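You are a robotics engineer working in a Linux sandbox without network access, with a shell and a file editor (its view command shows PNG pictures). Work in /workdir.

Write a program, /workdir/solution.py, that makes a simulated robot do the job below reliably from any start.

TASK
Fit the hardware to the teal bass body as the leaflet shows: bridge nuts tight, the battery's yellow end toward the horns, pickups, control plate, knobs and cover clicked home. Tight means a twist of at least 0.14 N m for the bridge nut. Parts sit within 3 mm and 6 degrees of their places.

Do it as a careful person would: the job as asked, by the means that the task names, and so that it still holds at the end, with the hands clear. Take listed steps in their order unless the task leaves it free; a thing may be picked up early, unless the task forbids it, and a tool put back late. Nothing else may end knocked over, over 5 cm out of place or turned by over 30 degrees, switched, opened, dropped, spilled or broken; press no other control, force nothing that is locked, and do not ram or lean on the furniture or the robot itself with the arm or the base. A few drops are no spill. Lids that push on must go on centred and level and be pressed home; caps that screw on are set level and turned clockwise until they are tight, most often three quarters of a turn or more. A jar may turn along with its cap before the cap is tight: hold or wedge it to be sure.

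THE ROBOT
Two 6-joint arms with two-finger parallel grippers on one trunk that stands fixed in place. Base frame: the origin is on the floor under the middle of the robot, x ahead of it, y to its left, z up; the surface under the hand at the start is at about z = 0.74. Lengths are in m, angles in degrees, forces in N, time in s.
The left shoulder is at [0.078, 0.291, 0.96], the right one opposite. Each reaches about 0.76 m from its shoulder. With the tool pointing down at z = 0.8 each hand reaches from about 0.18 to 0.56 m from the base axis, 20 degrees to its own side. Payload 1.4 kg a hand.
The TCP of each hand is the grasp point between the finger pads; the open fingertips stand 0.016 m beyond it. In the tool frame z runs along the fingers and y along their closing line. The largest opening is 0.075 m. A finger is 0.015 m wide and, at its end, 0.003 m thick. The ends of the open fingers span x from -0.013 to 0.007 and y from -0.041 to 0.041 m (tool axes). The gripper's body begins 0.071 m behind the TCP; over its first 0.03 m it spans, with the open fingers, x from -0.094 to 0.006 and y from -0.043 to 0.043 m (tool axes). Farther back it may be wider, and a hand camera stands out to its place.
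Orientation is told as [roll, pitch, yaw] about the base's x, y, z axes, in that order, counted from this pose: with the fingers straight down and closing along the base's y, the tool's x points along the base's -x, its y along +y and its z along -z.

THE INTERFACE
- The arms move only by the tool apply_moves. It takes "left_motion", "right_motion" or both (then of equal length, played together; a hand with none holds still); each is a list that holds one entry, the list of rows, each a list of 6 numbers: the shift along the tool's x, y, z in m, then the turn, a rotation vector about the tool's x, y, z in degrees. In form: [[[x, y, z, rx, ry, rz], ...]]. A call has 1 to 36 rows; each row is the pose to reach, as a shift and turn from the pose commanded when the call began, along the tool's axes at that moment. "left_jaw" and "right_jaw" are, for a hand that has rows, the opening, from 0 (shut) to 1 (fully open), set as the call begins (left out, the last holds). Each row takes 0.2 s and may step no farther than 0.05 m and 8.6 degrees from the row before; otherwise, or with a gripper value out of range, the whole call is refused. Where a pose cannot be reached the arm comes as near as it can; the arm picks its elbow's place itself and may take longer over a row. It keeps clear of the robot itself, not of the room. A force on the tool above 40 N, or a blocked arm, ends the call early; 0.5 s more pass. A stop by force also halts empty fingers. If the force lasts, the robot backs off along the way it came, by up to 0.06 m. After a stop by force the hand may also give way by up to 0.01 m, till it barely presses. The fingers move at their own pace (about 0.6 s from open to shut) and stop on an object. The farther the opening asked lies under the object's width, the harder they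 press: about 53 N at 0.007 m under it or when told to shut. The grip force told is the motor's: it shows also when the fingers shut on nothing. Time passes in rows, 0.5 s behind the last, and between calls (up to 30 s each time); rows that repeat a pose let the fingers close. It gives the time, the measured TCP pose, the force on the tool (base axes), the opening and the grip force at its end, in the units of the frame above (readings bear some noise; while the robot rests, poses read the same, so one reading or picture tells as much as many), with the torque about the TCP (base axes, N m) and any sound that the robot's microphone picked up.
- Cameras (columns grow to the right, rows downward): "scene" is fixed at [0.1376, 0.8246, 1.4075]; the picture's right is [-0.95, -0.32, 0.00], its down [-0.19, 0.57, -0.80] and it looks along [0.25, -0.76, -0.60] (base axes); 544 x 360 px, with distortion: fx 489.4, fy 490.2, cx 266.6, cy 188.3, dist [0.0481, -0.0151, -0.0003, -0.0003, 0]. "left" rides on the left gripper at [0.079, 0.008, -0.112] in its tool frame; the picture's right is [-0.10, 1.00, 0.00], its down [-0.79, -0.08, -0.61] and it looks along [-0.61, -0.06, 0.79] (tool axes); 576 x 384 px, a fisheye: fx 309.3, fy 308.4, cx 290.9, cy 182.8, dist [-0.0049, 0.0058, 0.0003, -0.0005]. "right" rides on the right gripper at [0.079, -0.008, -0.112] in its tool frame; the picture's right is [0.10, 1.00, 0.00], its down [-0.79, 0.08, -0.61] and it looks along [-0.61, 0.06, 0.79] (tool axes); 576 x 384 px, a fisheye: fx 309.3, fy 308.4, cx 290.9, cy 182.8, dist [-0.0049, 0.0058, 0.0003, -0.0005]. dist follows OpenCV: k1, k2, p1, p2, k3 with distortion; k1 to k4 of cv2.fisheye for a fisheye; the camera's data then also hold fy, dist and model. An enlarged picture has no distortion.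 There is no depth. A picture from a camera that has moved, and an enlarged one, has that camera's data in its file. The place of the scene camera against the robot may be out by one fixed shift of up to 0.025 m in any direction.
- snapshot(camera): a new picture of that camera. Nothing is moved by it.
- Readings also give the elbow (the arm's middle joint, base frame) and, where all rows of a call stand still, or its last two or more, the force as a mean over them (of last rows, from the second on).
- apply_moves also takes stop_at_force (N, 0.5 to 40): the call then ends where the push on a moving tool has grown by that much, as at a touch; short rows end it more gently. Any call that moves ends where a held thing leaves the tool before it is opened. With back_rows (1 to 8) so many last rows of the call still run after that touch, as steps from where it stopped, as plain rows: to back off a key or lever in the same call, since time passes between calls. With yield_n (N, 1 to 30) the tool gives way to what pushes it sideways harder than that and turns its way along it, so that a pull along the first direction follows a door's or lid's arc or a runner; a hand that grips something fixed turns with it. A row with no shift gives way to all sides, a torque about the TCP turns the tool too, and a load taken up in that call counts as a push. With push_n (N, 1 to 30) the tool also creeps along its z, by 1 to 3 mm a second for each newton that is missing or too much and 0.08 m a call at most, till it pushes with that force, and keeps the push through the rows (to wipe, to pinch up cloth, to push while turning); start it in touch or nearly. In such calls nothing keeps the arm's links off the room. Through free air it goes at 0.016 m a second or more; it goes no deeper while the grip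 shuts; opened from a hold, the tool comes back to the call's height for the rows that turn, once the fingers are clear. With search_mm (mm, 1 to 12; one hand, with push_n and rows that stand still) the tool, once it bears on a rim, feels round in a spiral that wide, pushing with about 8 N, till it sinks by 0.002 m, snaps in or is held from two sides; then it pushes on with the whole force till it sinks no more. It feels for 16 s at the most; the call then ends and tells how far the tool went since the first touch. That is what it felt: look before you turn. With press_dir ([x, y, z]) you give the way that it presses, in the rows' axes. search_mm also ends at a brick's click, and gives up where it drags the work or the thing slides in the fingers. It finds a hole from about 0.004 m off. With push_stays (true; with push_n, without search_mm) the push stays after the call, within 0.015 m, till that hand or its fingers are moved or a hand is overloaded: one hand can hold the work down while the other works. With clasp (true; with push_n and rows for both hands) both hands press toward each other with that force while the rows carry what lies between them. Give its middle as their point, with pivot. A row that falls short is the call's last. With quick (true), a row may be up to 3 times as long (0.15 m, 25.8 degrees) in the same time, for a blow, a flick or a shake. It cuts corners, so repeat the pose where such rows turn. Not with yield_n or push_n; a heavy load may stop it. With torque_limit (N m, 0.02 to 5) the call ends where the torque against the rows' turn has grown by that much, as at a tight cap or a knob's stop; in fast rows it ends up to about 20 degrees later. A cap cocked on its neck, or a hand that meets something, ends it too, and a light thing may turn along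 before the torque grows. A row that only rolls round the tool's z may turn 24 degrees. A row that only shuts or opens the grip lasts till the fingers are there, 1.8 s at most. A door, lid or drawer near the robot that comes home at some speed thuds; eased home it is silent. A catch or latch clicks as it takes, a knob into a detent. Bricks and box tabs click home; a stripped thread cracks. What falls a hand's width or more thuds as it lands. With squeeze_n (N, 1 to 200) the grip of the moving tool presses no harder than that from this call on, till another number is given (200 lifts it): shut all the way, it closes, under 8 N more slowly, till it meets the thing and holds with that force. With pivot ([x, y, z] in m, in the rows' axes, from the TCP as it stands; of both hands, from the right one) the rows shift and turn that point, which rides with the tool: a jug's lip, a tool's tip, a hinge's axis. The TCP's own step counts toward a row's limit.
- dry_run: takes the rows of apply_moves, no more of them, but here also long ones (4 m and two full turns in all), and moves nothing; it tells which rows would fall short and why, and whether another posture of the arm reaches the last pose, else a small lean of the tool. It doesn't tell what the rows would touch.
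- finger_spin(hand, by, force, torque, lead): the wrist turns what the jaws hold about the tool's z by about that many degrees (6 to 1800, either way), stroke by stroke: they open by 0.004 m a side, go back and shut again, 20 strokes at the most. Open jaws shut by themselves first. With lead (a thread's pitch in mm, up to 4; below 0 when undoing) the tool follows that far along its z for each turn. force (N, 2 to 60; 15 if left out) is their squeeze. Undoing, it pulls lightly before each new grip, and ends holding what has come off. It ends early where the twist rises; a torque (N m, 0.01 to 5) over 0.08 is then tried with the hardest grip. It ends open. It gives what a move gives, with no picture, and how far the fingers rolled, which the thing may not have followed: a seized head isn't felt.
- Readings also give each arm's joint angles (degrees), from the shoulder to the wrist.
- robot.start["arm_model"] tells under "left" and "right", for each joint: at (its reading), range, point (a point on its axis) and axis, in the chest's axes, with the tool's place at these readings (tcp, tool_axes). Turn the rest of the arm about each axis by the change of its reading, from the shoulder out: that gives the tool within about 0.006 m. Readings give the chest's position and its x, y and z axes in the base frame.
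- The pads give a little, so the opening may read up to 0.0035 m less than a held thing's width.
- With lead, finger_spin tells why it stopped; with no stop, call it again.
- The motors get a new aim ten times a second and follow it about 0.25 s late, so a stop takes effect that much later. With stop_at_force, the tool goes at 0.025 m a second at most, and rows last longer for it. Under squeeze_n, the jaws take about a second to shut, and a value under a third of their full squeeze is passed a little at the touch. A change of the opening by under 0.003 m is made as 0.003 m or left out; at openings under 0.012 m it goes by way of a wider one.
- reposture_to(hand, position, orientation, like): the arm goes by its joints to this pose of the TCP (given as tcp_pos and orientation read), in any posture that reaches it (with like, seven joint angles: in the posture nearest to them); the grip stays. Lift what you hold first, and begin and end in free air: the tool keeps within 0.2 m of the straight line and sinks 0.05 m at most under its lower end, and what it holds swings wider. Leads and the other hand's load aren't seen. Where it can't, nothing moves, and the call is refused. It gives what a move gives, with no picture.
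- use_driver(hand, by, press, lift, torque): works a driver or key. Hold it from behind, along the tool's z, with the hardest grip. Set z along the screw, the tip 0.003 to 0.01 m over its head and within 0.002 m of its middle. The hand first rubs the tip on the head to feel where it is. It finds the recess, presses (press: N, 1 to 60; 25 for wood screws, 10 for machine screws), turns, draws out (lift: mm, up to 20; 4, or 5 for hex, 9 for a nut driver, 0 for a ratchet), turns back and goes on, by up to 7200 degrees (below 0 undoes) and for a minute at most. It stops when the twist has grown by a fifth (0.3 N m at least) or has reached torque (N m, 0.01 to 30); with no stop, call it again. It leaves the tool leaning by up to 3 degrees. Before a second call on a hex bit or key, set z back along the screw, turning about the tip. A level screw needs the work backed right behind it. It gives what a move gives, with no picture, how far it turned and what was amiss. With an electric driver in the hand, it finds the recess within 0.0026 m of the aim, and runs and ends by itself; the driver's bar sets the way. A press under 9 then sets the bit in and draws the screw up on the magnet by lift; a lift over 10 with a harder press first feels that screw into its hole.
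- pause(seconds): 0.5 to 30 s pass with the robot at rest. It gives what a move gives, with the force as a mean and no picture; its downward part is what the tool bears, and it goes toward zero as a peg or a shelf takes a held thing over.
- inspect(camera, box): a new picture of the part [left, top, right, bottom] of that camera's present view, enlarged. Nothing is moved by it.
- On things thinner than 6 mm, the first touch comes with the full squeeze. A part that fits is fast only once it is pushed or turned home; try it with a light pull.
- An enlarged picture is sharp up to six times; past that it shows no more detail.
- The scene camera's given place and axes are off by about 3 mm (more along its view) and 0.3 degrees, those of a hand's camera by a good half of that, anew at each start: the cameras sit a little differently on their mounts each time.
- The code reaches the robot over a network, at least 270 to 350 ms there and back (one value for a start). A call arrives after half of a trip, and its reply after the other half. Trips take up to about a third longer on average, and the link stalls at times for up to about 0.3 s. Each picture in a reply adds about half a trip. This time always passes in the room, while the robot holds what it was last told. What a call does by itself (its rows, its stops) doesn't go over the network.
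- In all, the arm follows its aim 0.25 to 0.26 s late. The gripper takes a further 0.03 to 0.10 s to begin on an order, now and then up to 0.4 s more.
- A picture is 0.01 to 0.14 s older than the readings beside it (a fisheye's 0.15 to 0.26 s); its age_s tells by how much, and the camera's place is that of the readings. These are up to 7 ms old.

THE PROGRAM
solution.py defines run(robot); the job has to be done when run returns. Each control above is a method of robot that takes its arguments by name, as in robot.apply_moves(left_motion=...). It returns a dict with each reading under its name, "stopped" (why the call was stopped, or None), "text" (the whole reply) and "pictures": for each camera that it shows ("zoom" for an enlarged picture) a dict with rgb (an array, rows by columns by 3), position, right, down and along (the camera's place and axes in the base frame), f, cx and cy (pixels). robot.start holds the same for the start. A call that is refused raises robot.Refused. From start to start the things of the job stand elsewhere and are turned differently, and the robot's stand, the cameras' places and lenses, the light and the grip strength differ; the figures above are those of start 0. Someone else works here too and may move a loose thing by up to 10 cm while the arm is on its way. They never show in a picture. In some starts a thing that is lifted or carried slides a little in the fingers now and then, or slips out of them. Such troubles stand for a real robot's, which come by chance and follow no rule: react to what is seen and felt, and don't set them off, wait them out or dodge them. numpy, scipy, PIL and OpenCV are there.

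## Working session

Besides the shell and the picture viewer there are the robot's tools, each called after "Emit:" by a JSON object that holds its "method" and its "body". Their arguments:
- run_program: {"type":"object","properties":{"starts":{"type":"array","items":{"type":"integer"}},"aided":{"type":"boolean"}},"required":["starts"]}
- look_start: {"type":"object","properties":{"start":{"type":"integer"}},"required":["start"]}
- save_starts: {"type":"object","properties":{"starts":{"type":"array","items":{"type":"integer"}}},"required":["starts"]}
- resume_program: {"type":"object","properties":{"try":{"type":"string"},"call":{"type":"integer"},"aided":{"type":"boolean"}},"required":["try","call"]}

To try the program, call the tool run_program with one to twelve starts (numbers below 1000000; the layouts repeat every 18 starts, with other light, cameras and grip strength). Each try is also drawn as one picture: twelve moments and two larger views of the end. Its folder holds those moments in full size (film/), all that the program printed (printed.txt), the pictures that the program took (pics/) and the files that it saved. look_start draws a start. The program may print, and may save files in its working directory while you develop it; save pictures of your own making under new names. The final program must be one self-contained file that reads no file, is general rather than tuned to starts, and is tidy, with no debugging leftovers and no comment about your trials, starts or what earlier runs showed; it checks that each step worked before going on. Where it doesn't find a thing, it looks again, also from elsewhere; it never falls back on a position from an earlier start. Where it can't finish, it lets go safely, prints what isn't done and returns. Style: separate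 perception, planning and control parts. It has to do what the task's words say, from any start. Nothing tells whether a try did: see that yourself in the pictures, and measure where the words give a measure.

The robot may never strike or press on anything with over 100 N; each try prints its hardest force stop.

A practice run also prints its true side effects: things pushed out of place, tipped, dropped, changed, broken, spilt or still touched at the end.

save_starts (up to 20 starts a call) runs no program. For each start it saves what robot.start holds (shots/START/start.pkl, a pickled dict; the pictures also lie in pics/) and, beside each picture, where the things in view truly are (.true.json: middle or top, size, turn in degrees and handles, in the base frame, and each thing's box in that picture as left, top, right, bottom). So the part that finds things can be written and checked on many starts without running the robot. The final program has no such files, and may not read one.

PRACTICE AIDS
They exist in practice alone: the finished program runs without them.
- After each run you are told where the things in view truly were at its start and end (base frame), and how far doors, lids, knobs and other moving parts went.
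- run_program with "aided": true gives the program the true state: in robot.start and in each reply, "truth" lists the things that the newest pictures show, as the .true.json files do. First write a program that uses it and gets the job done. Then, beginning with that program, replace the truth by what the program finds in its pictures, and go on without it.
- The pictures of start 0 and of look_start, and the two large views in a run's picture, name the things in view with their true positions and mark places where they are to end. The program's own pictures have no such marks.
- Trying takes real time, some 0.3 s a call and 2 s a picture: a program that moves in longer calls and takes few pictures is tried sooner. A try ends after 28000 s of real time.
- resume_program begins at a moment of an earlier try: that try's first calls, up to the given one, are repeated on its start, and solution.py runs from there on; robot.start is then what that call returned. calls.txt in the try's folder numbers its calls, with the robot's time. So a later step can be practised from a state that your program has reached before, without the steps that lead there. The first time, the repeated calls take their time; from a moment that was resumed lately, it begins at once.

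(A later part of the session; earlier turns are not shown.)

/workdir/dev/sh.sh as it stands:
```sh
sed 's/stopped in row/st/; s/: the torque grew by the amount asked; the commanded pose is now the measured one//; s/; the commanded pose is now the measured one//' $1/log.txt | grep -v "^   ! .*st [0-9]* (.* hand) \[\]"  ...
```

Emit:
{"method": "run_program", "body": {"starts": [42,43,44,45,46,47], "aided": true}}

```text
start 42: the program ran to its end; ended at 2393 s after 1085 calls; force stops 0; side effects: none; picture: runs/038_start42/film.png
truly, at the start (base frame, m): bass body middle [0.337, 0.056, 0.782], turned 88.0 degrees; bass bridge middle [0.361, 0.342, 0.757], turned -53.0 degrees; string saddle middle [0.497, 0.371, 0.762], turned -57.0 degrees; string saddle middle [0.553, 0.35, 0.762], turned -29.0 degrees; string saddle middle [0.466, 0.429, 0.747], turned -179.0 degrees; string saddle middle [0.531, 0.266, 0.762], turned -118.0 degrees; bass battery middle [0.51, -0.231, 0.765], turned -88.0 degrees; wide pickup middle [0.259, -0.234, 0.768], turned 105.0 degrees; slim pickup middle [0.266, -0.314, 0.762], turned 138.0 degrees; bridge nut middle [0.458, 0.373, 0.759], turned -68.0 degrees; bridge nut middle [0.19, 0.382, 0.751], turned 42.0 degrees; control plate middle [0.394, -0.284, 0.77], turned -88.0 degrees; dome knob middle [0.459, -0.248, 0.761], turned -179.0 degrees; dome knob middle [0.353, -0.29, 0.761], turned -99.0 degrees; dome knob middle [0.606, -0.293, 0.761], turned -100.0 degrees; battery cover middle [0.525, -0.302, 0.758], turned -137.0 degrees
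truly, at the end (base frame, m): bass body middle [0.337, 0.056, 0.782], turned 88.0 degrees; bass bridge middle [0.329, -0.09, 0.797], turned 88.0 degrees; string saddle middle [0.319, -0.078, 0.806], turned -92.0 degrees; string saddle middle [0.301, -0.077, 0.806], turned -92.0 degrees; string saddle middle [0.358, -0.08, 0.806], turned 88.0 degrees; string saddle middle [0.339, -0.079, 0.806], turned -92.0 degrees; wide pickup middle [0.332, 0.002, 0.788], turned 87.0 degrees; slim pickup middle [0.335, 0.082, 0.788], turned -92.0 degrees; bridge nut middle [0.275, -0.076, 0.81], turned -4.0 degrees; bridge nut middle [0.383, -0.08, 0.81], turned -69.0 degrees; control plate middle [0.431, -0.032, 0.791], turned -92.0 degrees; dome knob middle [0.429, -0.072, 0.807], turned -55.0 degrees; battery cover middle [0.237, -0.014, 0.798], turned -92.0 degrees; plectrum tin middle [0.228, -0.43, 0.748], turned -84.0 degrees; tuner box middle [0.333, -0.428, 0.749], turned -3.0 degrees; mailer left front ear middle [0.216, -0.6, 0.741], turned to -0.0 degrees (shut 90.0, open 0.0)
truly, parts that move: mailer left front ear turns from 90 (shut) to 0 (open) degrees: -0 at the start, -0 to -0 on the way, -0 at the end
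  TROUBLE [763|1310] the saddle does not lie as it did
  TROUBLE [778|1326] the saddle is not where it was
All hardware is fitted.
hops 18 [1085|1675] cpu 273 mem 481

start 43: the program ran to its end; ended at 2748 s after 1152 calls; force stops 0; side effects: none; picture: runs/038_start43/film.png
truly, at the start (base frame, m): bass body middle [0.343, -0.024, 0.782], turned -90.0 degrees; bass bridge middle [0.389, 0.278, 0.757], turned -6.0 degrees; string saddle middle [0.168, 0.158, 0.747], turned 90.0 degrees; string saddle middle [0.535, 0.273, 0.762], turned -147.0 degrees; string saddle middle [0.224, 0.387, 0.748], turned 48.0 degrees; string saddle middle [0.443, 0.245, 0.762], turned -90.0 degrees; bass battery middle [0.495, -0.303, 0.765], turned 43.0 degrees; wide pickup middle [0.263, -0.29, 0.768], turned -90.0 degrees; slim pickup middle [0.291, -0.366, 0.762], turned -24.0 degrees; bridge nut middle [0.444, 0.375, 0.751], turned -172.0 degrees; bridge nut middle [0.492, 0.301, 0.759], turned 168.0 degrees; control plate middle [0.36, -0.33, 0.77], turned -90.0 degrees; dome knob middle [0.548, -0.281, 0.761], turned 51.0 degrees; dome knob middle [0.561, -0.372, 0.761], turned 74.0 degrees; dome knob middle [0.402, -0.4, 0.761], turned -123.0 degrees; battery cover middle [0.502, -0.417, 0.758], turned 123.0 degrees
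truly, at the end (base frame, m): bass body middle [0.343, -0.023, 0.782], turned -90.0 degrees; bass bridge middle [0.346, 0.122, 0.797], turned -90.0 degrees; string saddle middle [0.168, 0.158, 0.747], turned 90.0 degrees; string saddle middle [0.318, 0.112, 0.806], turned -90.0 degrees; string saddle middle [0.356, 0.112, 0.806], turned -90.0 degrees; string saddle middle [0.336, 0.112, 0.806], turned -90.0 degrees; bass battery middle [0.495, -0.303, 0.765], turned 43.0 degrees; wide pickup middle [0.346, 0.031, 0.788], turned -89.0 degrees; slim pickup middle [0.346, -0.049, 0.788], turned 90.0 degrees; bridge nut middle [0.399, 0.111, 0.81], turned -8.0 degrees; bridge nut middle [0.291, 0.111, 0.81], turned 176.0 degrees; control plate middle [0.36, -0.33, 0.77], turned -90.0 degrees; dome knob middle [0.548, -0.281, 0.761], turned 51.0 degrees; dome knob middle [0.561, -0.372, 0.761], turned 74.0 degrees; dome knob middle [0.402, -0.4, 0.761], turned -123.0 degrees; battery cover middle [0.502, -0.417, 0.758], turned 123.0 degrees
  TROUBLE [748|1219] the saddle does not lie as it did
  TROUBLE [863|1390] a saddle is not to be found
  TROUBLE [947|1496] a saddle is not to be found
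  TROUBLE [1026|1661] the saddle is not where it was
  TROUBLE [1122|1873] no way to take the saddle to its seat
  TROUBLE [1127|1884] no way to take the saddle to its seat
  TROUBLE [1132|1895] no way to take the saddle to its seat
  TROUBLE [1136|1904] no way to take the saddle to its seat
  TROUBLE [1140|1913] no way to take the saddle to its seat
  TROUBLE [1144|1923] no way to take the saddle to its seat
  TROUBLE [1148|1932] no way to take the saddle to its seat
Stopped: no way to take the saddle to its seat.
Not done: saddle, control plate, knob, knob, knob, battery, battery cover.
hops 23 [1152|1936] cpu 498 mem 631

start 44: the program ran to its end; ended at 1735 s after 735 calls; force stops 0; side effects: none; picture: runs/038_start44/film.png
truly, at the start (base frame, m): bass body middle [0.393, -0.124, 0.782], turned -90.0 degrees; bass bridge middle [0.328, 0.148, 0.757], turned -90.0 degrees; string saddle middle [0.591, 0.209, 0.762], turned -92.0 degrees; string saddle middle [0.22, -0.057, 0.747], turned 118.0 degrees; string saddle middle [0.448, 0.264, 0.762], turned 167.0 degrees; string saddle middle [0.599, 0.155, 0.762], turned -38.0 degrees; bass battery middle [0.584, -0.395, 0.765], turned 50.0 degrees; wide pickup middle [0.242, -0.385, 0.768], turned -174.0 degrees; slim pickup middle [0.274, -0.502, 0.762], turned -135.0 degrees; bridge nut middle [0.261, 0.259, 0.759], turned -58.0 degrees; bridge nut middle [0.427, 0.143, 0.759], turned 173.0 degrees; control plate middle [0.435, -0.43, 0.766], turned 84.0 degrees; dome knob middle [0.482, -0.357, 0.761], turned 92.0 degrees; dome knob middle [0.552, -0.453, 0.761], turned -50.0 degrees; dome knob middle [0.368, -0.491, 0.761], turned 47.0 degrees; battery cover middle [0.539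, -0.518, 0.757], turned 122.0 degrees
truly, at the end (base frame, m): bass body middle [0.393, -0.124, 0.782], turned -90.0 degrees; bass bridge middle [0.396, 0.022, 0.797], turned -90.0 degrees; string saddle middle [0.406, 0.01, 0.806], turned -90.0 degrees; string saddle middle [0.22, -0.057, 0.747], turned 118.0 degrees; string saddle middle [0.386, 0.011, 0.806], turned 90.0 degrees; string saddle middle [0.367, 0.011, 0.806], turned -90.0 degrees; bass battery middle [0.584, -0.395, 0.765], turned 50.0 degrees; wide pickup middle [0.396, -0.07, 0.788], turned -90.0 degrees; slim pickup middle [0.396, -0.15, 0.788], turned 90.0 degrees; bridge nut middle [0.342, 0.01, 0.81], turned 110.0 degrees; bridge nut middle [0.45, 0.01, 0.81], turned -53.0 degrees; control plate middle [0.435, -0.43, 0.766], turned 84.0 degrees; dome knob middle [0.482, -0.357, 0.761], turned 92.0 degrees; dome knob middle [0.552, -0.453, 0.761], turned -50.0 degrees; dome knob middle [0.368, -0.491, 0.761], turned 47.0 degrees; battery cover middle [0.539, -0.518, 0.757], turned 122.0 degrees
  TROUBLE [694|1109] no way to take the saddle to its seat
  TROUBLE [698|1120] no way to take the saddle to its seat
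  TROUBLE [702|1134] no way to take the saddle to its seat
  TROUBLE [707|1147] no way to take the saddle to its seat
  TROUBLE [711|1158] no way to take the saddle to its seat
  TROUBLE [715|1168] no way to take the saddle to its seat
  TROUBLE [719|1179] no way to take the saddle to its seat
  TROUBLE [723|1193] no way to take the saddle to its seat
  TROUBLE [727|1206] no way to take the saddle to its seat
  TROUBLE [731|1218] no way to take the saddle to its seat
Stopped: no way to take the saddle to its seat.
Not done: saddle, control plate, knob, knob, knob, battery, battery cover.
hops 8 [735|1224] cpu 250 mem 482

start 45: the program ran to its end; ended at 2353 s after 1140 calls; force stops 0; side effects: none; picture: runs/038_start45/film.png
truly, at the start (base frame, m): bass body middle [0.393, -0.024, 0.782], turned -90.0 degrees; bass bridge middle [0.305, 0.275, 0.757], turned 87.0 degrees; string saddle middle [0.216, 0.074, 0.747], turned -87.0 degrees; string saddle middle [0.473, 0.301, 0.762], turned 168.0 degrees; string saddle middle [0.289, 0.338, 0.762], turned -146.0 degrees; string saddle middle [0.493, 0.245, 0.762], turned -90.0 degrees; bass battery middle [0.597, -0.287, 0.765], turned -134.0 degrees; wide pickup middle [0.313, -0.29, 0.768], turned -90.0 degrees; slim pickup middle [0.223, -0.22, 0.756], turned -178.0 degrees; bridge nut middle [0.289, 0.218, 0.759], turned -24.0 degrees; bridge nut middle [0.535, 0.277, 0.759], turned -177.0 degrees; control plate middle [0.41, -0.33, 0.77], turned -90.0 degrees; dome knob middle [0.525, -0.281, 0.761], turned 33.0 degrees; dome knob middle [0.242, -0.338, 0.761], turned -159.0 degrees; dome knob middle [0.282, -0.383, 0.761], turned 67.0 degrees; battery cover middle [0.607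, -0.363, 0.758], turned -21.0 degrees
truly, at the end (base frame, m): bass body middle [0.393, -0.024, 0.782], turned -90.0 degrees; bass bridge middle [0.395, 0.122, 0.797], turned -90.0 degrees; string saddle middle [0.405, 0.111, 0.806], turned 90.0 degrees; string saddle middle [0.385, 0.111, 0.806], turned 90.0 degrees; string saddle middle [0.424, 0.111, 0.806], turned -90.0 degrees; wide pickup middle [0.396, 0.03, 0.788], turned -90.0 degrees; slim pickup middle [0.396, -0.05, 0.788], turned 90.0 degrees; bridge nut middle [0.449, 0.11, 0.81], turned 120.0 degrees; control plate middle [0.296, 0.06, 0.791], turned -90.0 degrees; dome knob middle [0.296, 0.1, 0.807], turned 105.0 degrees; dome knob middle [0.295, 0.02, 0.807], turned 22.0 degrees; dome knob middle [0.296, 0.06, 0.807], turned -53.0 degrees; battery cover middle [0.491, 0.05, 0.798], turned 90.0 degrees; plectrum tin middle [0.278, -0.48, 0.748], turned -84.0 degrees; tuner box middle [0.383, -0.478, 0.749], turned -3.0 degrees; mailer left inner wall middle [0.363, -0.576, 0.741], turned to 0.0 degrees (shut 90.0, open 0.0)
truly, parts that move: mailer left inner wall turns from 90 (shut) to 0 (open) degrees: 0 at the start, 0 to 0 on the way, 0 at the end
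  TROUBLE [176|359] the slim pickup is not in the fingers as it should be
  TROUBLE [203|403] the slim pickup is not in the fingers as it should be
  TROUBLE [232|450] the slim pickup is not in the fingers as it should be
All hardware is fitted.
hops 17 [1140|1583] cpu 218 mem 506

start 46: the program ran to its end; ended at 4119 s after 1720 calls; force stops 0; side effects: none; picture: runs/038_start46/film.png
truly, at the start (base frame, m): bass body middle [0.393, -0.024, 0.782], turned -90.0 degrees; bass bridge middle [0.328, 0.248, 0.757], turned -90.0 degrees; string saddle middle [0.431, 0.385, 0.747], turned 9.0 degrees; string saddle middle [0.582, 0.339, 0.762], turned -170.0 degrees; string saddle middle [0.463, 0.305, 0.762], turned -120.0 degrees; string saddle middle [0.589, 0.235, 0.762], turned 23.0 degrees; bass battery middle [0.513, -0.271, 0.765], turned 101.0 degrees; wide pickup middle [0.313, -0.29, 0.768], turned -90.0 degrees; slim pickup middle [0.506, -0.399, 0.762], turned -114.0 degrees; bridge nut middle [0.436, 0.207, 0.759], turned -11.0 degrees; bridge nut middle [0.306, 0.314, 0.759], turned -40.0 degrees; control plate middle [0.41, -0.33, 0.77], turned -90.0 degrees; dome knob middle [0.452, -0.254, 0.761], turned 51.0 degrees; dome knob middle [0.21, -0.264, 0.749], turned 3.0 degrees; dome knob middle [0.267, -0.425, 0.749], turned 8.0 degrees; battery cover middle [0.579, -0.336, 0.758], turned 6.0 degrees
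truly, at the end (base frame, m): bass body middle [0.393, -0.023, 0.782], turned -90.0 degrees; bass bridge middle [0.395, 0.122, 0.797], turned -90.0 degrees; string saddle middle [0.423, 0.111, 0.806], turned -90.0 degrees; string saddle middle [0.367, 0.111, 0.806], turned -89.0 degrees; string saddle middle [0.404, 0.111, 0.806], turned -90.0 degrees; string saddle middle [0.386, 0.111, 0.806], turned -90.0 degrees; bass battery middle [0.513, -0.271, 0.765], turned 101.0 degrees; wide pickup middle [0.396, 0.03, 0.788], turned -90.0 degrees; slim pickup middle [0.396, -0.05, 0.788], turned 90.0 degrees; bridge nut middle [0.45, 0.11, 0.81], turned -34.0 degrees; bridge nut middle [0.342, 0.11, 0.81], turned -79.0 degrees; control plate middle [0.296, 0.06, 0.791], turned -90.0 degrees; dome knob middle [0.296, 0.02, 0.807], turned 99.0 degrees; dome knob middle [0.21, -0.264, 0.749], turned 3.0 degrees; dome knob middle [0.296, 0.06, 0.807], turned -120.0 degrees; battery cover middle [0.579, -0.336, 0.758], turned 6.0 degrees
  TROUBLE [917|1432] the knob does not lie as it did
  TROUBLE [932|1447] the knob is not where it was
  TROUBLE [1061|1613] a knob is not to be found
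  TROUBLE [1136|1738] a knob is not to be found
  TROUBLE [1202|1892] a knob is not to be found
  TROUBLE [1287|2105] a knob is not to be found
  TROUBLE [1355|2208] a knob is not to be found
  TROUBLE [1425|2332] a knob is not to be found
  TROUBLE [1486|2405] a knob is not to be found
  TROUBLE [1552|2491] a knob is not to be found
  TROUBLE [1634|2634] a knob is not to be found
  TROUBLE [1716|2727] a knob is not to be found
Stopped: a knob is not to be found.
Not done: knob, battery, battery cover.
hops 15 [1720|2729] cpu 744 mem 632

start 47: the program ran to its end; ended at 2485 s after 1185 calls; force stops 0; side effects: none; picture: runs/038_start47/film.png
truly, at the start (base frame, m): bass body middle [0.493, -0.074, 0.782], turned -90.0 degrees; bass bridge middle [0.428, 0.198, 0.757], turned -90.0 degrees; string saddle middle [0.422, 0.258, 0.762], turned -136.0 degrees; string saddle middle [0.325, 0.014, 0.753], turned 44.0 degrees; string saddle middle [0.523, 0.244, 0.762], turned 19.0 degrees; string saddle middle [0.572, 0.152, 0.762], turned 130.0 degrees; bass battery middle [0.698, -0.331, 0.765], turned -96.0 degrees; wide pickup middle [0.413, -0.34, 0.768], turned -90.0 degrees; slim pickup middle [0.381, -0.44, 0.762], turned -60.0 degrees; bridge nut middle [0.572, 0.295, 0.759], turned -25.0 degrees; bridge nut middle [0.491, 0.302, 0.759], turned 98.0 degrees; control plate middle [0.597, -0.406, 0.766], turned 100.0 degrees; dome knob middle [0.553, -0.3, 0.761], turned -143.0 degrees; dome knob middle [0.679, -0.389, 0.761], turned 170.0 degrees; dome knob middle [0.445, -0.413, 0.761], turned -146.0 degrees; battery cover middle [0.697, -0.44, 0.758], turned -22.0 degrees
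truly, at the end (base frame, m): bass body middle [0.493, -0.074, 0.782], turned -90.0 degrees; bass bridge middle [0.496, 0.071, 0.797], turned -90.0 degrees; string saddle middle [0.506, 0.061, 0.806], turned -90.0 degrees; string saddle middle [0.525, 0.06, 0.806], turned 90.0 degrees; string saddle middle [0.468, 0.061, 0.806], turned 90.0 degrees; string saddle middle [0.487, 0.061, 0.806], turned 90.0 degrees; bass battery middle [0.59, 0.0, 0.785], turned -90.0 degrees; wide pickup middle [0.496, -0.02, 0.788], turned -90.0 degrees; slim pickup middle [0.496, -0.1, 0.788], turned 90.0 degrees; bridge nut middle [0.442, 0.06, 0.81], turned 119.0 degrees; bridge nut middle [0.55, 0.06, 0.81], turned 57.0 degrees; control plate middle [0.396, 0.01, 0.791], turned -90.0 degrees; dome knob middle [0.396, 0.05, 0.807], turned -100.0 degrees; dome knob middle [0.396, 0.01, 0.807], turned -102.0 degrees; dome knob middle [0.396, -0.03, 0.807], turned 94.0 degrees; battery cover middle [0.591, 0.0, 0.798], turned 90.0 degrees
  TROUBLE [1050|1495] the left arm was stopped: stopped in row 4 (left hand): the held thing left the tool; the commanded pose is now the measured one
All hardware is fitted.
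hops 23 [1185|1656] cpu 209 mem 476
```

```bash
cd /workdir && sh dev/sh.sh runs/038_start43 | grep -v "^   aim\|^   bear\|^   !" | sed -n '1,30p;/== saddle 3/,$p' | cut -c1-220 | tail -90
```

```text
  exam yellow (573 469 760) 5 []
  exam pale (406 511 760) 22 []
  exam yellow (622 510 760) 17 []
  exam yellow (448 519 760) 38 []
find 1254 missing {'saddle': 1} exams 50 [863|1390] []
  TROUBLE [863|1390] a saddle is not to be found
Trying again: a saddle is not to be found.
== saddle 3
  exam pale (325 -96 800) 35 []
  exam pale (409 -9 800) 33 []
  exam pale (656 -285 760) 39 []
  exam pale (297 -97 800) 38 []
  exam pale (309 -94 800) 26 []
  exam pale (432 -134 800) 24 []
  exam pale (396 -179 760) 21 []
  exam pale (404 -188 760) 17 []
  exam pale (482 -383 760) 8 []
  exam pale (405 140 800) 38 []
  exam pale (388 1 800) 9 []
  exam pale (500 387 760) 15 []
  exam pale (431 439 760) 12 []
  exam yellow (477 468 760) 20 []
  exam yellow (554 465 760) 15 []
  exam yellow (445 481 760) 38 []
  exam yellow (618 488 760) 23 []
  exam yellow (443 509 760) 39 []
  exam yellow (611 501 760) 37 []
find 1254 missing {'saddle': 1} exams 69 [947|1496] []
  TROUBLE [947|1496] a saddle is not to be found
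Trying again: a saddle is not to be found.
== saddle 3
  exam pale (225 -149 760) 31 []
  exam pale (515 -327 760) 22 []
  exam pale (310 -155 800) 12 []
  exam pale (394 -181 760) 10 []
  exam pale (295 -171 760) 9 []
  exam pale (230 -62 760) 8 []
  exam pale (346 166 800) 12 []
  exam pale (234 163 760) 40 []
  exam pale (205 4 760) 8 []
  exam pale (444 -452 760) 21 []
  exam pale (442 -466 760) 15 []
  exam yellow (448 476 760) 38 ['saddle (437 479 752) T155 s0.55']
find 1254 missing {} exams 81 [1013|1642] ['saddle (437 479 752) T155 s0.55']
  TROUBLE [1026|1661] the saddle is not where it was
Trying again: the saddle is not where it was.
== saddle 3
  exam yellow (524 476 760) 16 []
  exam yellow (492 479 760) 11 []
find 82 missing {'saddle': 1} exams 83 [1037|1671] []
  exam pale (333 -368 760) 23 []
  exam pale (277 -145 800) 44 []
  exam pale (432 -195 800) 43 []
  exam pale (223 -49 760) 35 []
  exam pale (226 -165 760) 30 []
  exam pale (293 -172 760) 23 []
  exam pale (209 -10 760) 14 []
  exam pale (370 -158 800) 12 []
  exam pale (622 -285 760) 11 []
  exam pale (216 -28 760) 8 []
  exam pale (328 187 760) 41 []
  exam pale (421 105 800) 39 []
  exam pale (241 167 760) 38 []
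  exam pale (325 81 800) 11 []
  exam pale (204 6 760) 11 []
  exam pale (210 126 760) 8 []
  exam yellow (179 162 760) 14 ['saddle (164 155 747) T89 s0.69']
find 1254 missing {} exams 100 [1108|1846] ['saddle (164 155 747) T89 s0.69']
  study [1122|1867] saddle (166 156 747) T89 s0.69 n 3 sup 0.62 col 1.00 sure 0.0
  TROUBLE [1122|1873] no way to take the saddle to its seat
Trying again: no way to take the saddle to its seat.
== saddle 3
  TROUBLE [1127|1884] no way to take the saddle to its seat
Trying again: no way to take the saddle to its seat.
== saddle 3
  TROUBLE [1132|1895] no way to take the saddle to its seat
Trying again: no way to take the saddle to its seat.
== saddle 3
  TROUBLE [1136|1904] no way to take the saddle to its seat
Trying again: no way to take the saddle to its seat.
== saddle 3
  TROUBLE [1140|1913] no way to take the saddle to its seat
Trying again: no way to take the saddle to its seat.
== saddle 3
  TROUBLE [1144|1923] no way to take the saddle to its seat
Trying again: no way to take the saddle to its seat.
== saddle 3
  TROUBLE [1148|1932] no way to take the saddle to its seat
Stopped: no way to take the saddle to its seat.
Not done: saddle, control plate, knob, knob, knob, battery, battery cover.
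```

View /workdir/runs/038_start43/film.png

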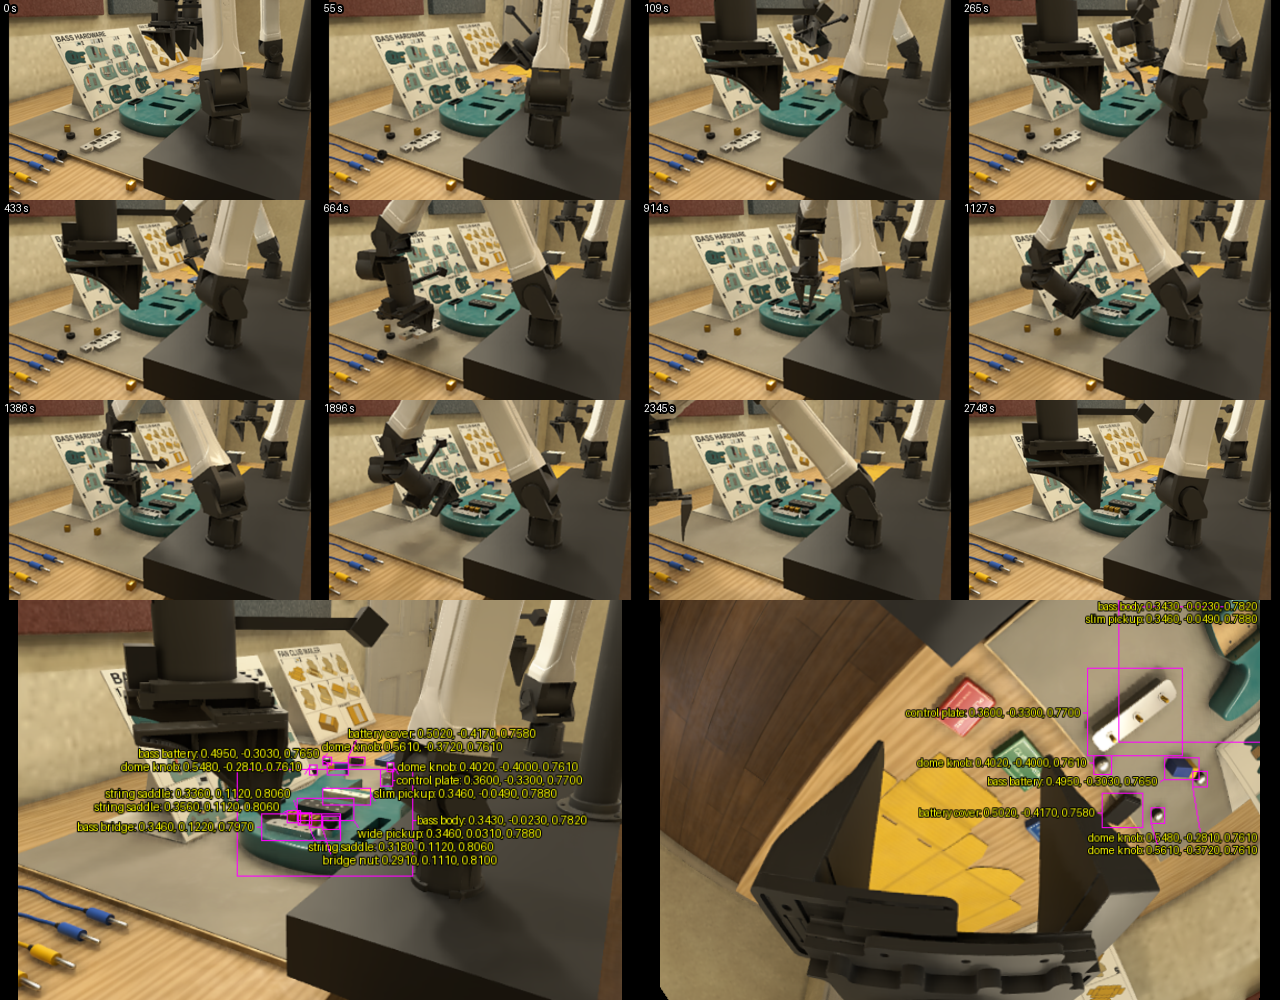

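```bash
cd /workdir && for s in 42 43 44 45 46 47; do echo "--- $s"; grep -h "^find\|^misses" runs/038_start$s/log.txt | head -3 | cut -c1-260; grep CHECKPOINT runs/038_start$s/log.txt | awk '{printf "%s:%s/%s ",$2,$(NF-2),$NF}'; echo; done; sh dev/sh.sh runs/038_start45 | sed -n '/== slim/,/== bridge 0/p' | grep -v "^   aim" | head -50
```

```text
--- 42
misses (1.7 1.9 2.3 1.3 0.8 2.5 2.6 3.3 2.4 2.6 1.3 2.1 2.6 1.5)
find 1080 missing {} exams 32 [155|499] ['battery cover (531 -306 758) T0 s0.88', 'knob (465 -252 762) T0 s0.72', 'battery (515 -234 765) T0 s0.67', 'knob (612 -297 762) T0 s0.71', 'wide pickup (262 -239 768) T0 s0.86', 'control plate (397 -288 771) T1 s0.79',
find 137 missing {} exams 34 [792|1350] ['saddle (281 -179 759) T90 s0.73']
set_up:48/128.8 inventory:156/490.8 wide:208/580.8 slim:282/725.2 bridge:321/794.7 bridge:474/1170.5 bridge:620/1552.1 saddle:658/1624.0 saddle:698/1691.6 saddle:730/1747.0 saddle:846/1978.1 control:888/2047.2 knob:922/2102.6 knob:966/2186.9 knob:1006/2253.3 battery:1041/2313.4 battery:1083/2385.9 
--- 43
misses (0.9 1.4 1.9 1.3 3.4 2.3 2.1 1.3 2.5 1.7 2.7 1.8 2.5 2.2)
find 1019 missing {'saddle': 1} exams 31 [139|437] ['battery cover (503 -422 756) T18 s0.79', 'battery (494 -308 765) T0 s0.72', 'knob (558 -378 762) T0 s0.71', 'knob (547 -284 762) T0 s0.65', 'knob (400 -405 762) T0 s0.71', 'wide pickup (261 -292 768) T0 s0.8
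find 1254 missing {'saddle': 1} exams 50 [863|1390] []
set_up:45/117.5 inventory:140/416.1 wide:189/503.5 slim:257/626.2 bridge:295/691.6 bridge:419/1002.1 bridge:635/1475.7 saddle:685/1558.8 saddle:719/1614.1 saddle:786/1741.1 
--- 44
misses (1.7 1.0 1.4 3.3 2.8 1.6 1.3 1.3 1.7 2.0 1.7 2.6 2.3 1.8)
find 1041 missing {} exams 23 [125|393] ['control plate (435 -431 766) T79 s0.68', 'battery cover (539 -519 757) T19 s0.65', 'battery (584 -396 765) T0 s0.63', 'knob (366 -489 762) T0 s0.65', 'knob (553 -453 762) T0 s0.70', 'knob (484 -359 762) T0 s0.61', 'wid
set_up:48/127.8 inventory:126/377.6 wide:169/458.4 slim:254/622.8 bridge:289/683.6 bridge:425/1020.1 bridge:559/1359.4 saddle:609/1446.2 saddle:651/1523.0 saddle:683/1577.1 
--- 45
misses (1.4 1.3 2.2 2.1 3.3 4.0 1.6 2.1 2.6 1.7 1.8 2.7 2.4 2.0)
find 1061 missing {} exams 16 [108|269] ['wide pickup (310 -288 768) T0 s0.80', 'battery cover (606 -362 758) T0 s0.87', 'control plate (407 -330 770) T0 s0.66', 'battery (596 -286 765) T0 s0.67', 'knob (276 -383 762) T0 s0.69', 'knob (237 -336 762) T0 s0.73',
set_up:44/107.5 inventory:109/292.9 wide:157/375.7 slim:334/747.0 bridge:390/848.2 bridge:522/1174.5 bridge:671/1533.3 saddle:707/1588.2 saddle:745/1650.4 saddle:817/1792.1 saddle:856/1856.4 control:903/1939.8 knob:954/2027.5 knob:995/2097.8 knob:1053/2195.5 battery:1089/2259.8 battery:1138/2345.6 
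--- 46
misses (1.9 1.7 0.9 3.1 2.3 1.5 1.3 2.0 1.3 0.8 2.0 1.9 2.3 3.6)
find 1061 missing {'knob': 1} exams 28 [139|479] ['wide pickup (310 -286 768) T0 s0.85', 'slim pickup (506 -398 762) T88 s0.83', 'battery cover (580 -335 763) T9 s0.85', 'battery (511 -270 765) T0 s0.72', 'knob (452 -254 762) T0 s0.60', 'control plate (407 -32
find 130 missing {'knob': 1} exams 29 [942|1459] ['knob (268 226 762) T87 s0.73']
set_up:46/121.9 inventory:140/456.2 wide:197/556.9 slim:263/689.6 bridge:299/747.0 bridge:426/1057.6 bridge:555/1369.0 saddle:611/1467.7 saddle:661/1555.3 saddle:696/1614.1 saddle:775/1758.0 control:824/1845.8 knob:863/1911.5 knob:1001/2177.8 
--- 47
misses (1.6 1.2 2.2 1.8 0.7 0.9 3.5 1.6 3.7 2.3 1.8 1.3 1.5 1.3)
find 895 missing {} exams 29 [141|350] ['control plate (599 -408 766) T78 s0.66', 'slim pickup (384 -443 762) T90 s0.85', 'battery cover (700 -439 758) T1 s0.81', 'knob (683 -387 762) T0 s0.66', 'battery (701 -333 765) T0 s0.71', 'knob (448 -418 762) T0 s0.62'
find 127 missing {} exams 30 [1070|1517] ['battery (393 154 761) T89 s0.73']
set_up:47/116.5 inventory:142/380.4 wide:186/455.2 slim:260/602.2 bridge:305/676.4 bridge:439/1010.3 bridge:618/1440.6 saddle:654/1503.1 saddle:705/1587.4 saddle:743/1647.5 saddle:787/1727.9 control:872/1882.8 knob:916/1958.3 knob:971/2059.0 knob:1011/2128.7 battery:1120/2352.2 battery:1183/2478.1 
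== slim pickup 0
  study [167|349] slim pickup (219 -218 756) T116 s0.83 n 3 sup 0.81 col 1.00 sure 2.0
  plan [167|352] right ROUGH c3.9 r3.9 w37 o57 0>0 rest (327 -309 762)
  sight (0.2 1.4 -0.2) 2.5 deg sup 0.77
   ! [171|357]  ["right hand out of reach, approached as far as the arm can: row 1 (row 1: the arm would meet the robot's body; short by 0.009 m and 1.0 degrees)"]
   ! [172|357]  ["right hand out of reach, approached as far as the arm can: row 1 (row 1: the arm would meet the robot's body; short by 0.014 m and 2.0 degrees)"]
   ! [173|358]  ["right hand out of reach, approached as far as the arm can: row 1 (row 1: the arm would meet the robot's body; short by 0.01 m and 2.0 degrees)"]
   ! [174|358]  ["right hand out of reach, approached as far as the arm can: row 1 (row 1: the arm would meet the robot's body; short by 0.005 m and 0.0 degrees)"]
   ! [175|358]  ["right hand out of reach, approached as far as the arm can: row 1 (row 1: the arm would meet the robot's body; short by 0.006 m and 0.0 degrees)"]
  TROUBLE [176|359] the slim pickup is not in the fingers as it should be
Trying again: the slim pickup is not in the fingers as it should be.
== slim pickup 0
  study [194|392] slim pickup (219 -218 756) T116 s0.83 n 3 sup 0.81 col 1.00 sure 2.4
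  plan [194|396] right ROUGH c4.1 r4.0 w37 o57 0>0 rest (335 -277 762)
  sight (1.4 0.1 -0.3) 3.3 deg sup 0.76
   ! [198|400]  ["right hand out of reach, approached as far as the arm can: row 1 (row 1: the arm would meet the robot's body; short by 0.007 m and 2.0 degrees)"]
   ! [199|400]  ["right hand out of reach, approached as far as the arm can: row 1 (row 1: the arm would meet the robot's body; short by 0.009 m and 1.0 degrees)"]
   ! [200|401]  ["right hand out of reach, approached as far as the arm can: row 1 (row 1: the arm would meet the robot's body; short by 0.006 m and 1.0 degrees)"]
   ! [201|401]  ["right hand out of reach, approached as far as the arm can: row 1 (row 1: the arm would meet the robot's body; short by 0.006 m and 0.0 degrees)"]
   ! [202|402]  ["right hand out of reach, approached as far as the arm can: row 1 (row 1: the arm would meet the robot's body; short by 0.006 m and 0.0 degrees)"]
  TROUBLE [203|403] the slim pickup is not in the fingers as it should be
Trying again: the slim pickup is not in the fingers as it should be.
== slim pickup 0
  study [222|437] slim pickup (219 -218 756) T116 s0.83 n 3 sup 0.81 col 1.00 sure 1.8
  plan [222|441] right ROUGH c5.3 r5.1 w37 o57 20>20 rest (353 -357 762)
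   ! [225|446]  ["right hand out of reach, approached as far as the arm can: row 6 (row 6: the arm would meet the robot's body; short by 0.031 m and 1.0 degrees)"]
  sight (-0.8 1.0 0.1) 3.0 deg sup 0.78
   ! [227|447]  ["right hand out of reach, approached as far as the arm can: row 1 (row 1: the arm would meet the robot's body; short by 0.013 m and 1.0 degrees)"]
   ! [228|447]  ["right hand out of reach, approached as far as the arm can: row 1 (row 1: the arm would meet the robot's body; short by 0.014 m and 1.0 degrees)"]
   ! [229|448]  ["right hand out of reach, approached as far as the arm can: row 1 (row 1: the arm would meet the robot's body; short by 0.012 m and 1.0 degrees)"]
   ! [230|448]  ["right hand out of reach, approached as far as the arm can: row 1 (row 1: the arm would meet the robot's body; short by 0.005 m and 0.0 degrees)"]
   ! [231|449]  ["right hand out of reach, approached as far as the arm can: row 1 (row 1: the arm would meet the robot's body; short by 0.006 m and 0.0 degrees)"]
  TROUBLE [232|450] the slim pickup is not in the fingers as it should be
Trying again: the slim pickup is not in the fingers as it should be.
== slim pickup 0
  study [250|475] slim pickup (219 -218 756) T116 s0.83 n 3 sup 0.78 col 1.00 sure 1.3
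  plan [250|479] left ROUGH c6.8 r5.9 w36 o56 -50>-50 rest (346 -84 802)
  sight (-0.3 0.9 0.5) 0.5 deg sup 0.81
  study [273|502] slim pickup (334 -92 802) T89 s0.83 n 2 sup 0.78 col 1.00 sure 2.0
  plan [273|505] right  c13.4 r1.0 w32 o43 30>-56 rest (397 111 837)
  sight (-1.3 0.5 0.0) 0.5 deg sup 0.84
  held (-0.1 -0.3 0.6 -0.0 -0.2 0.0) 0.88 w31.3
  held (0.5 1.3 0.2 0.0 1.7 0.2) 0.35 w31.3
  plan [290|525] left  c3.7 r2.9 w20 o31 67>-22 
  sight (-3.3 -0.1 0.6) 0.4 deg sup 0.61
  held (-0.3 1.0 -1.5 1.7 -0.2 0.0) 0.69 w19.0
  measure [317|551] 1.5 [([0.396, -0.05, 0.789], 0)]
   bear 10 (-0.9 1.9 -1.5) 0.3 deg F (-0 -0 10)
   ! [329|562]  ['heard: snap']
   bear 18 (-0.6 0.8 -4.0) 0.4 deg F (2 2 18)
```

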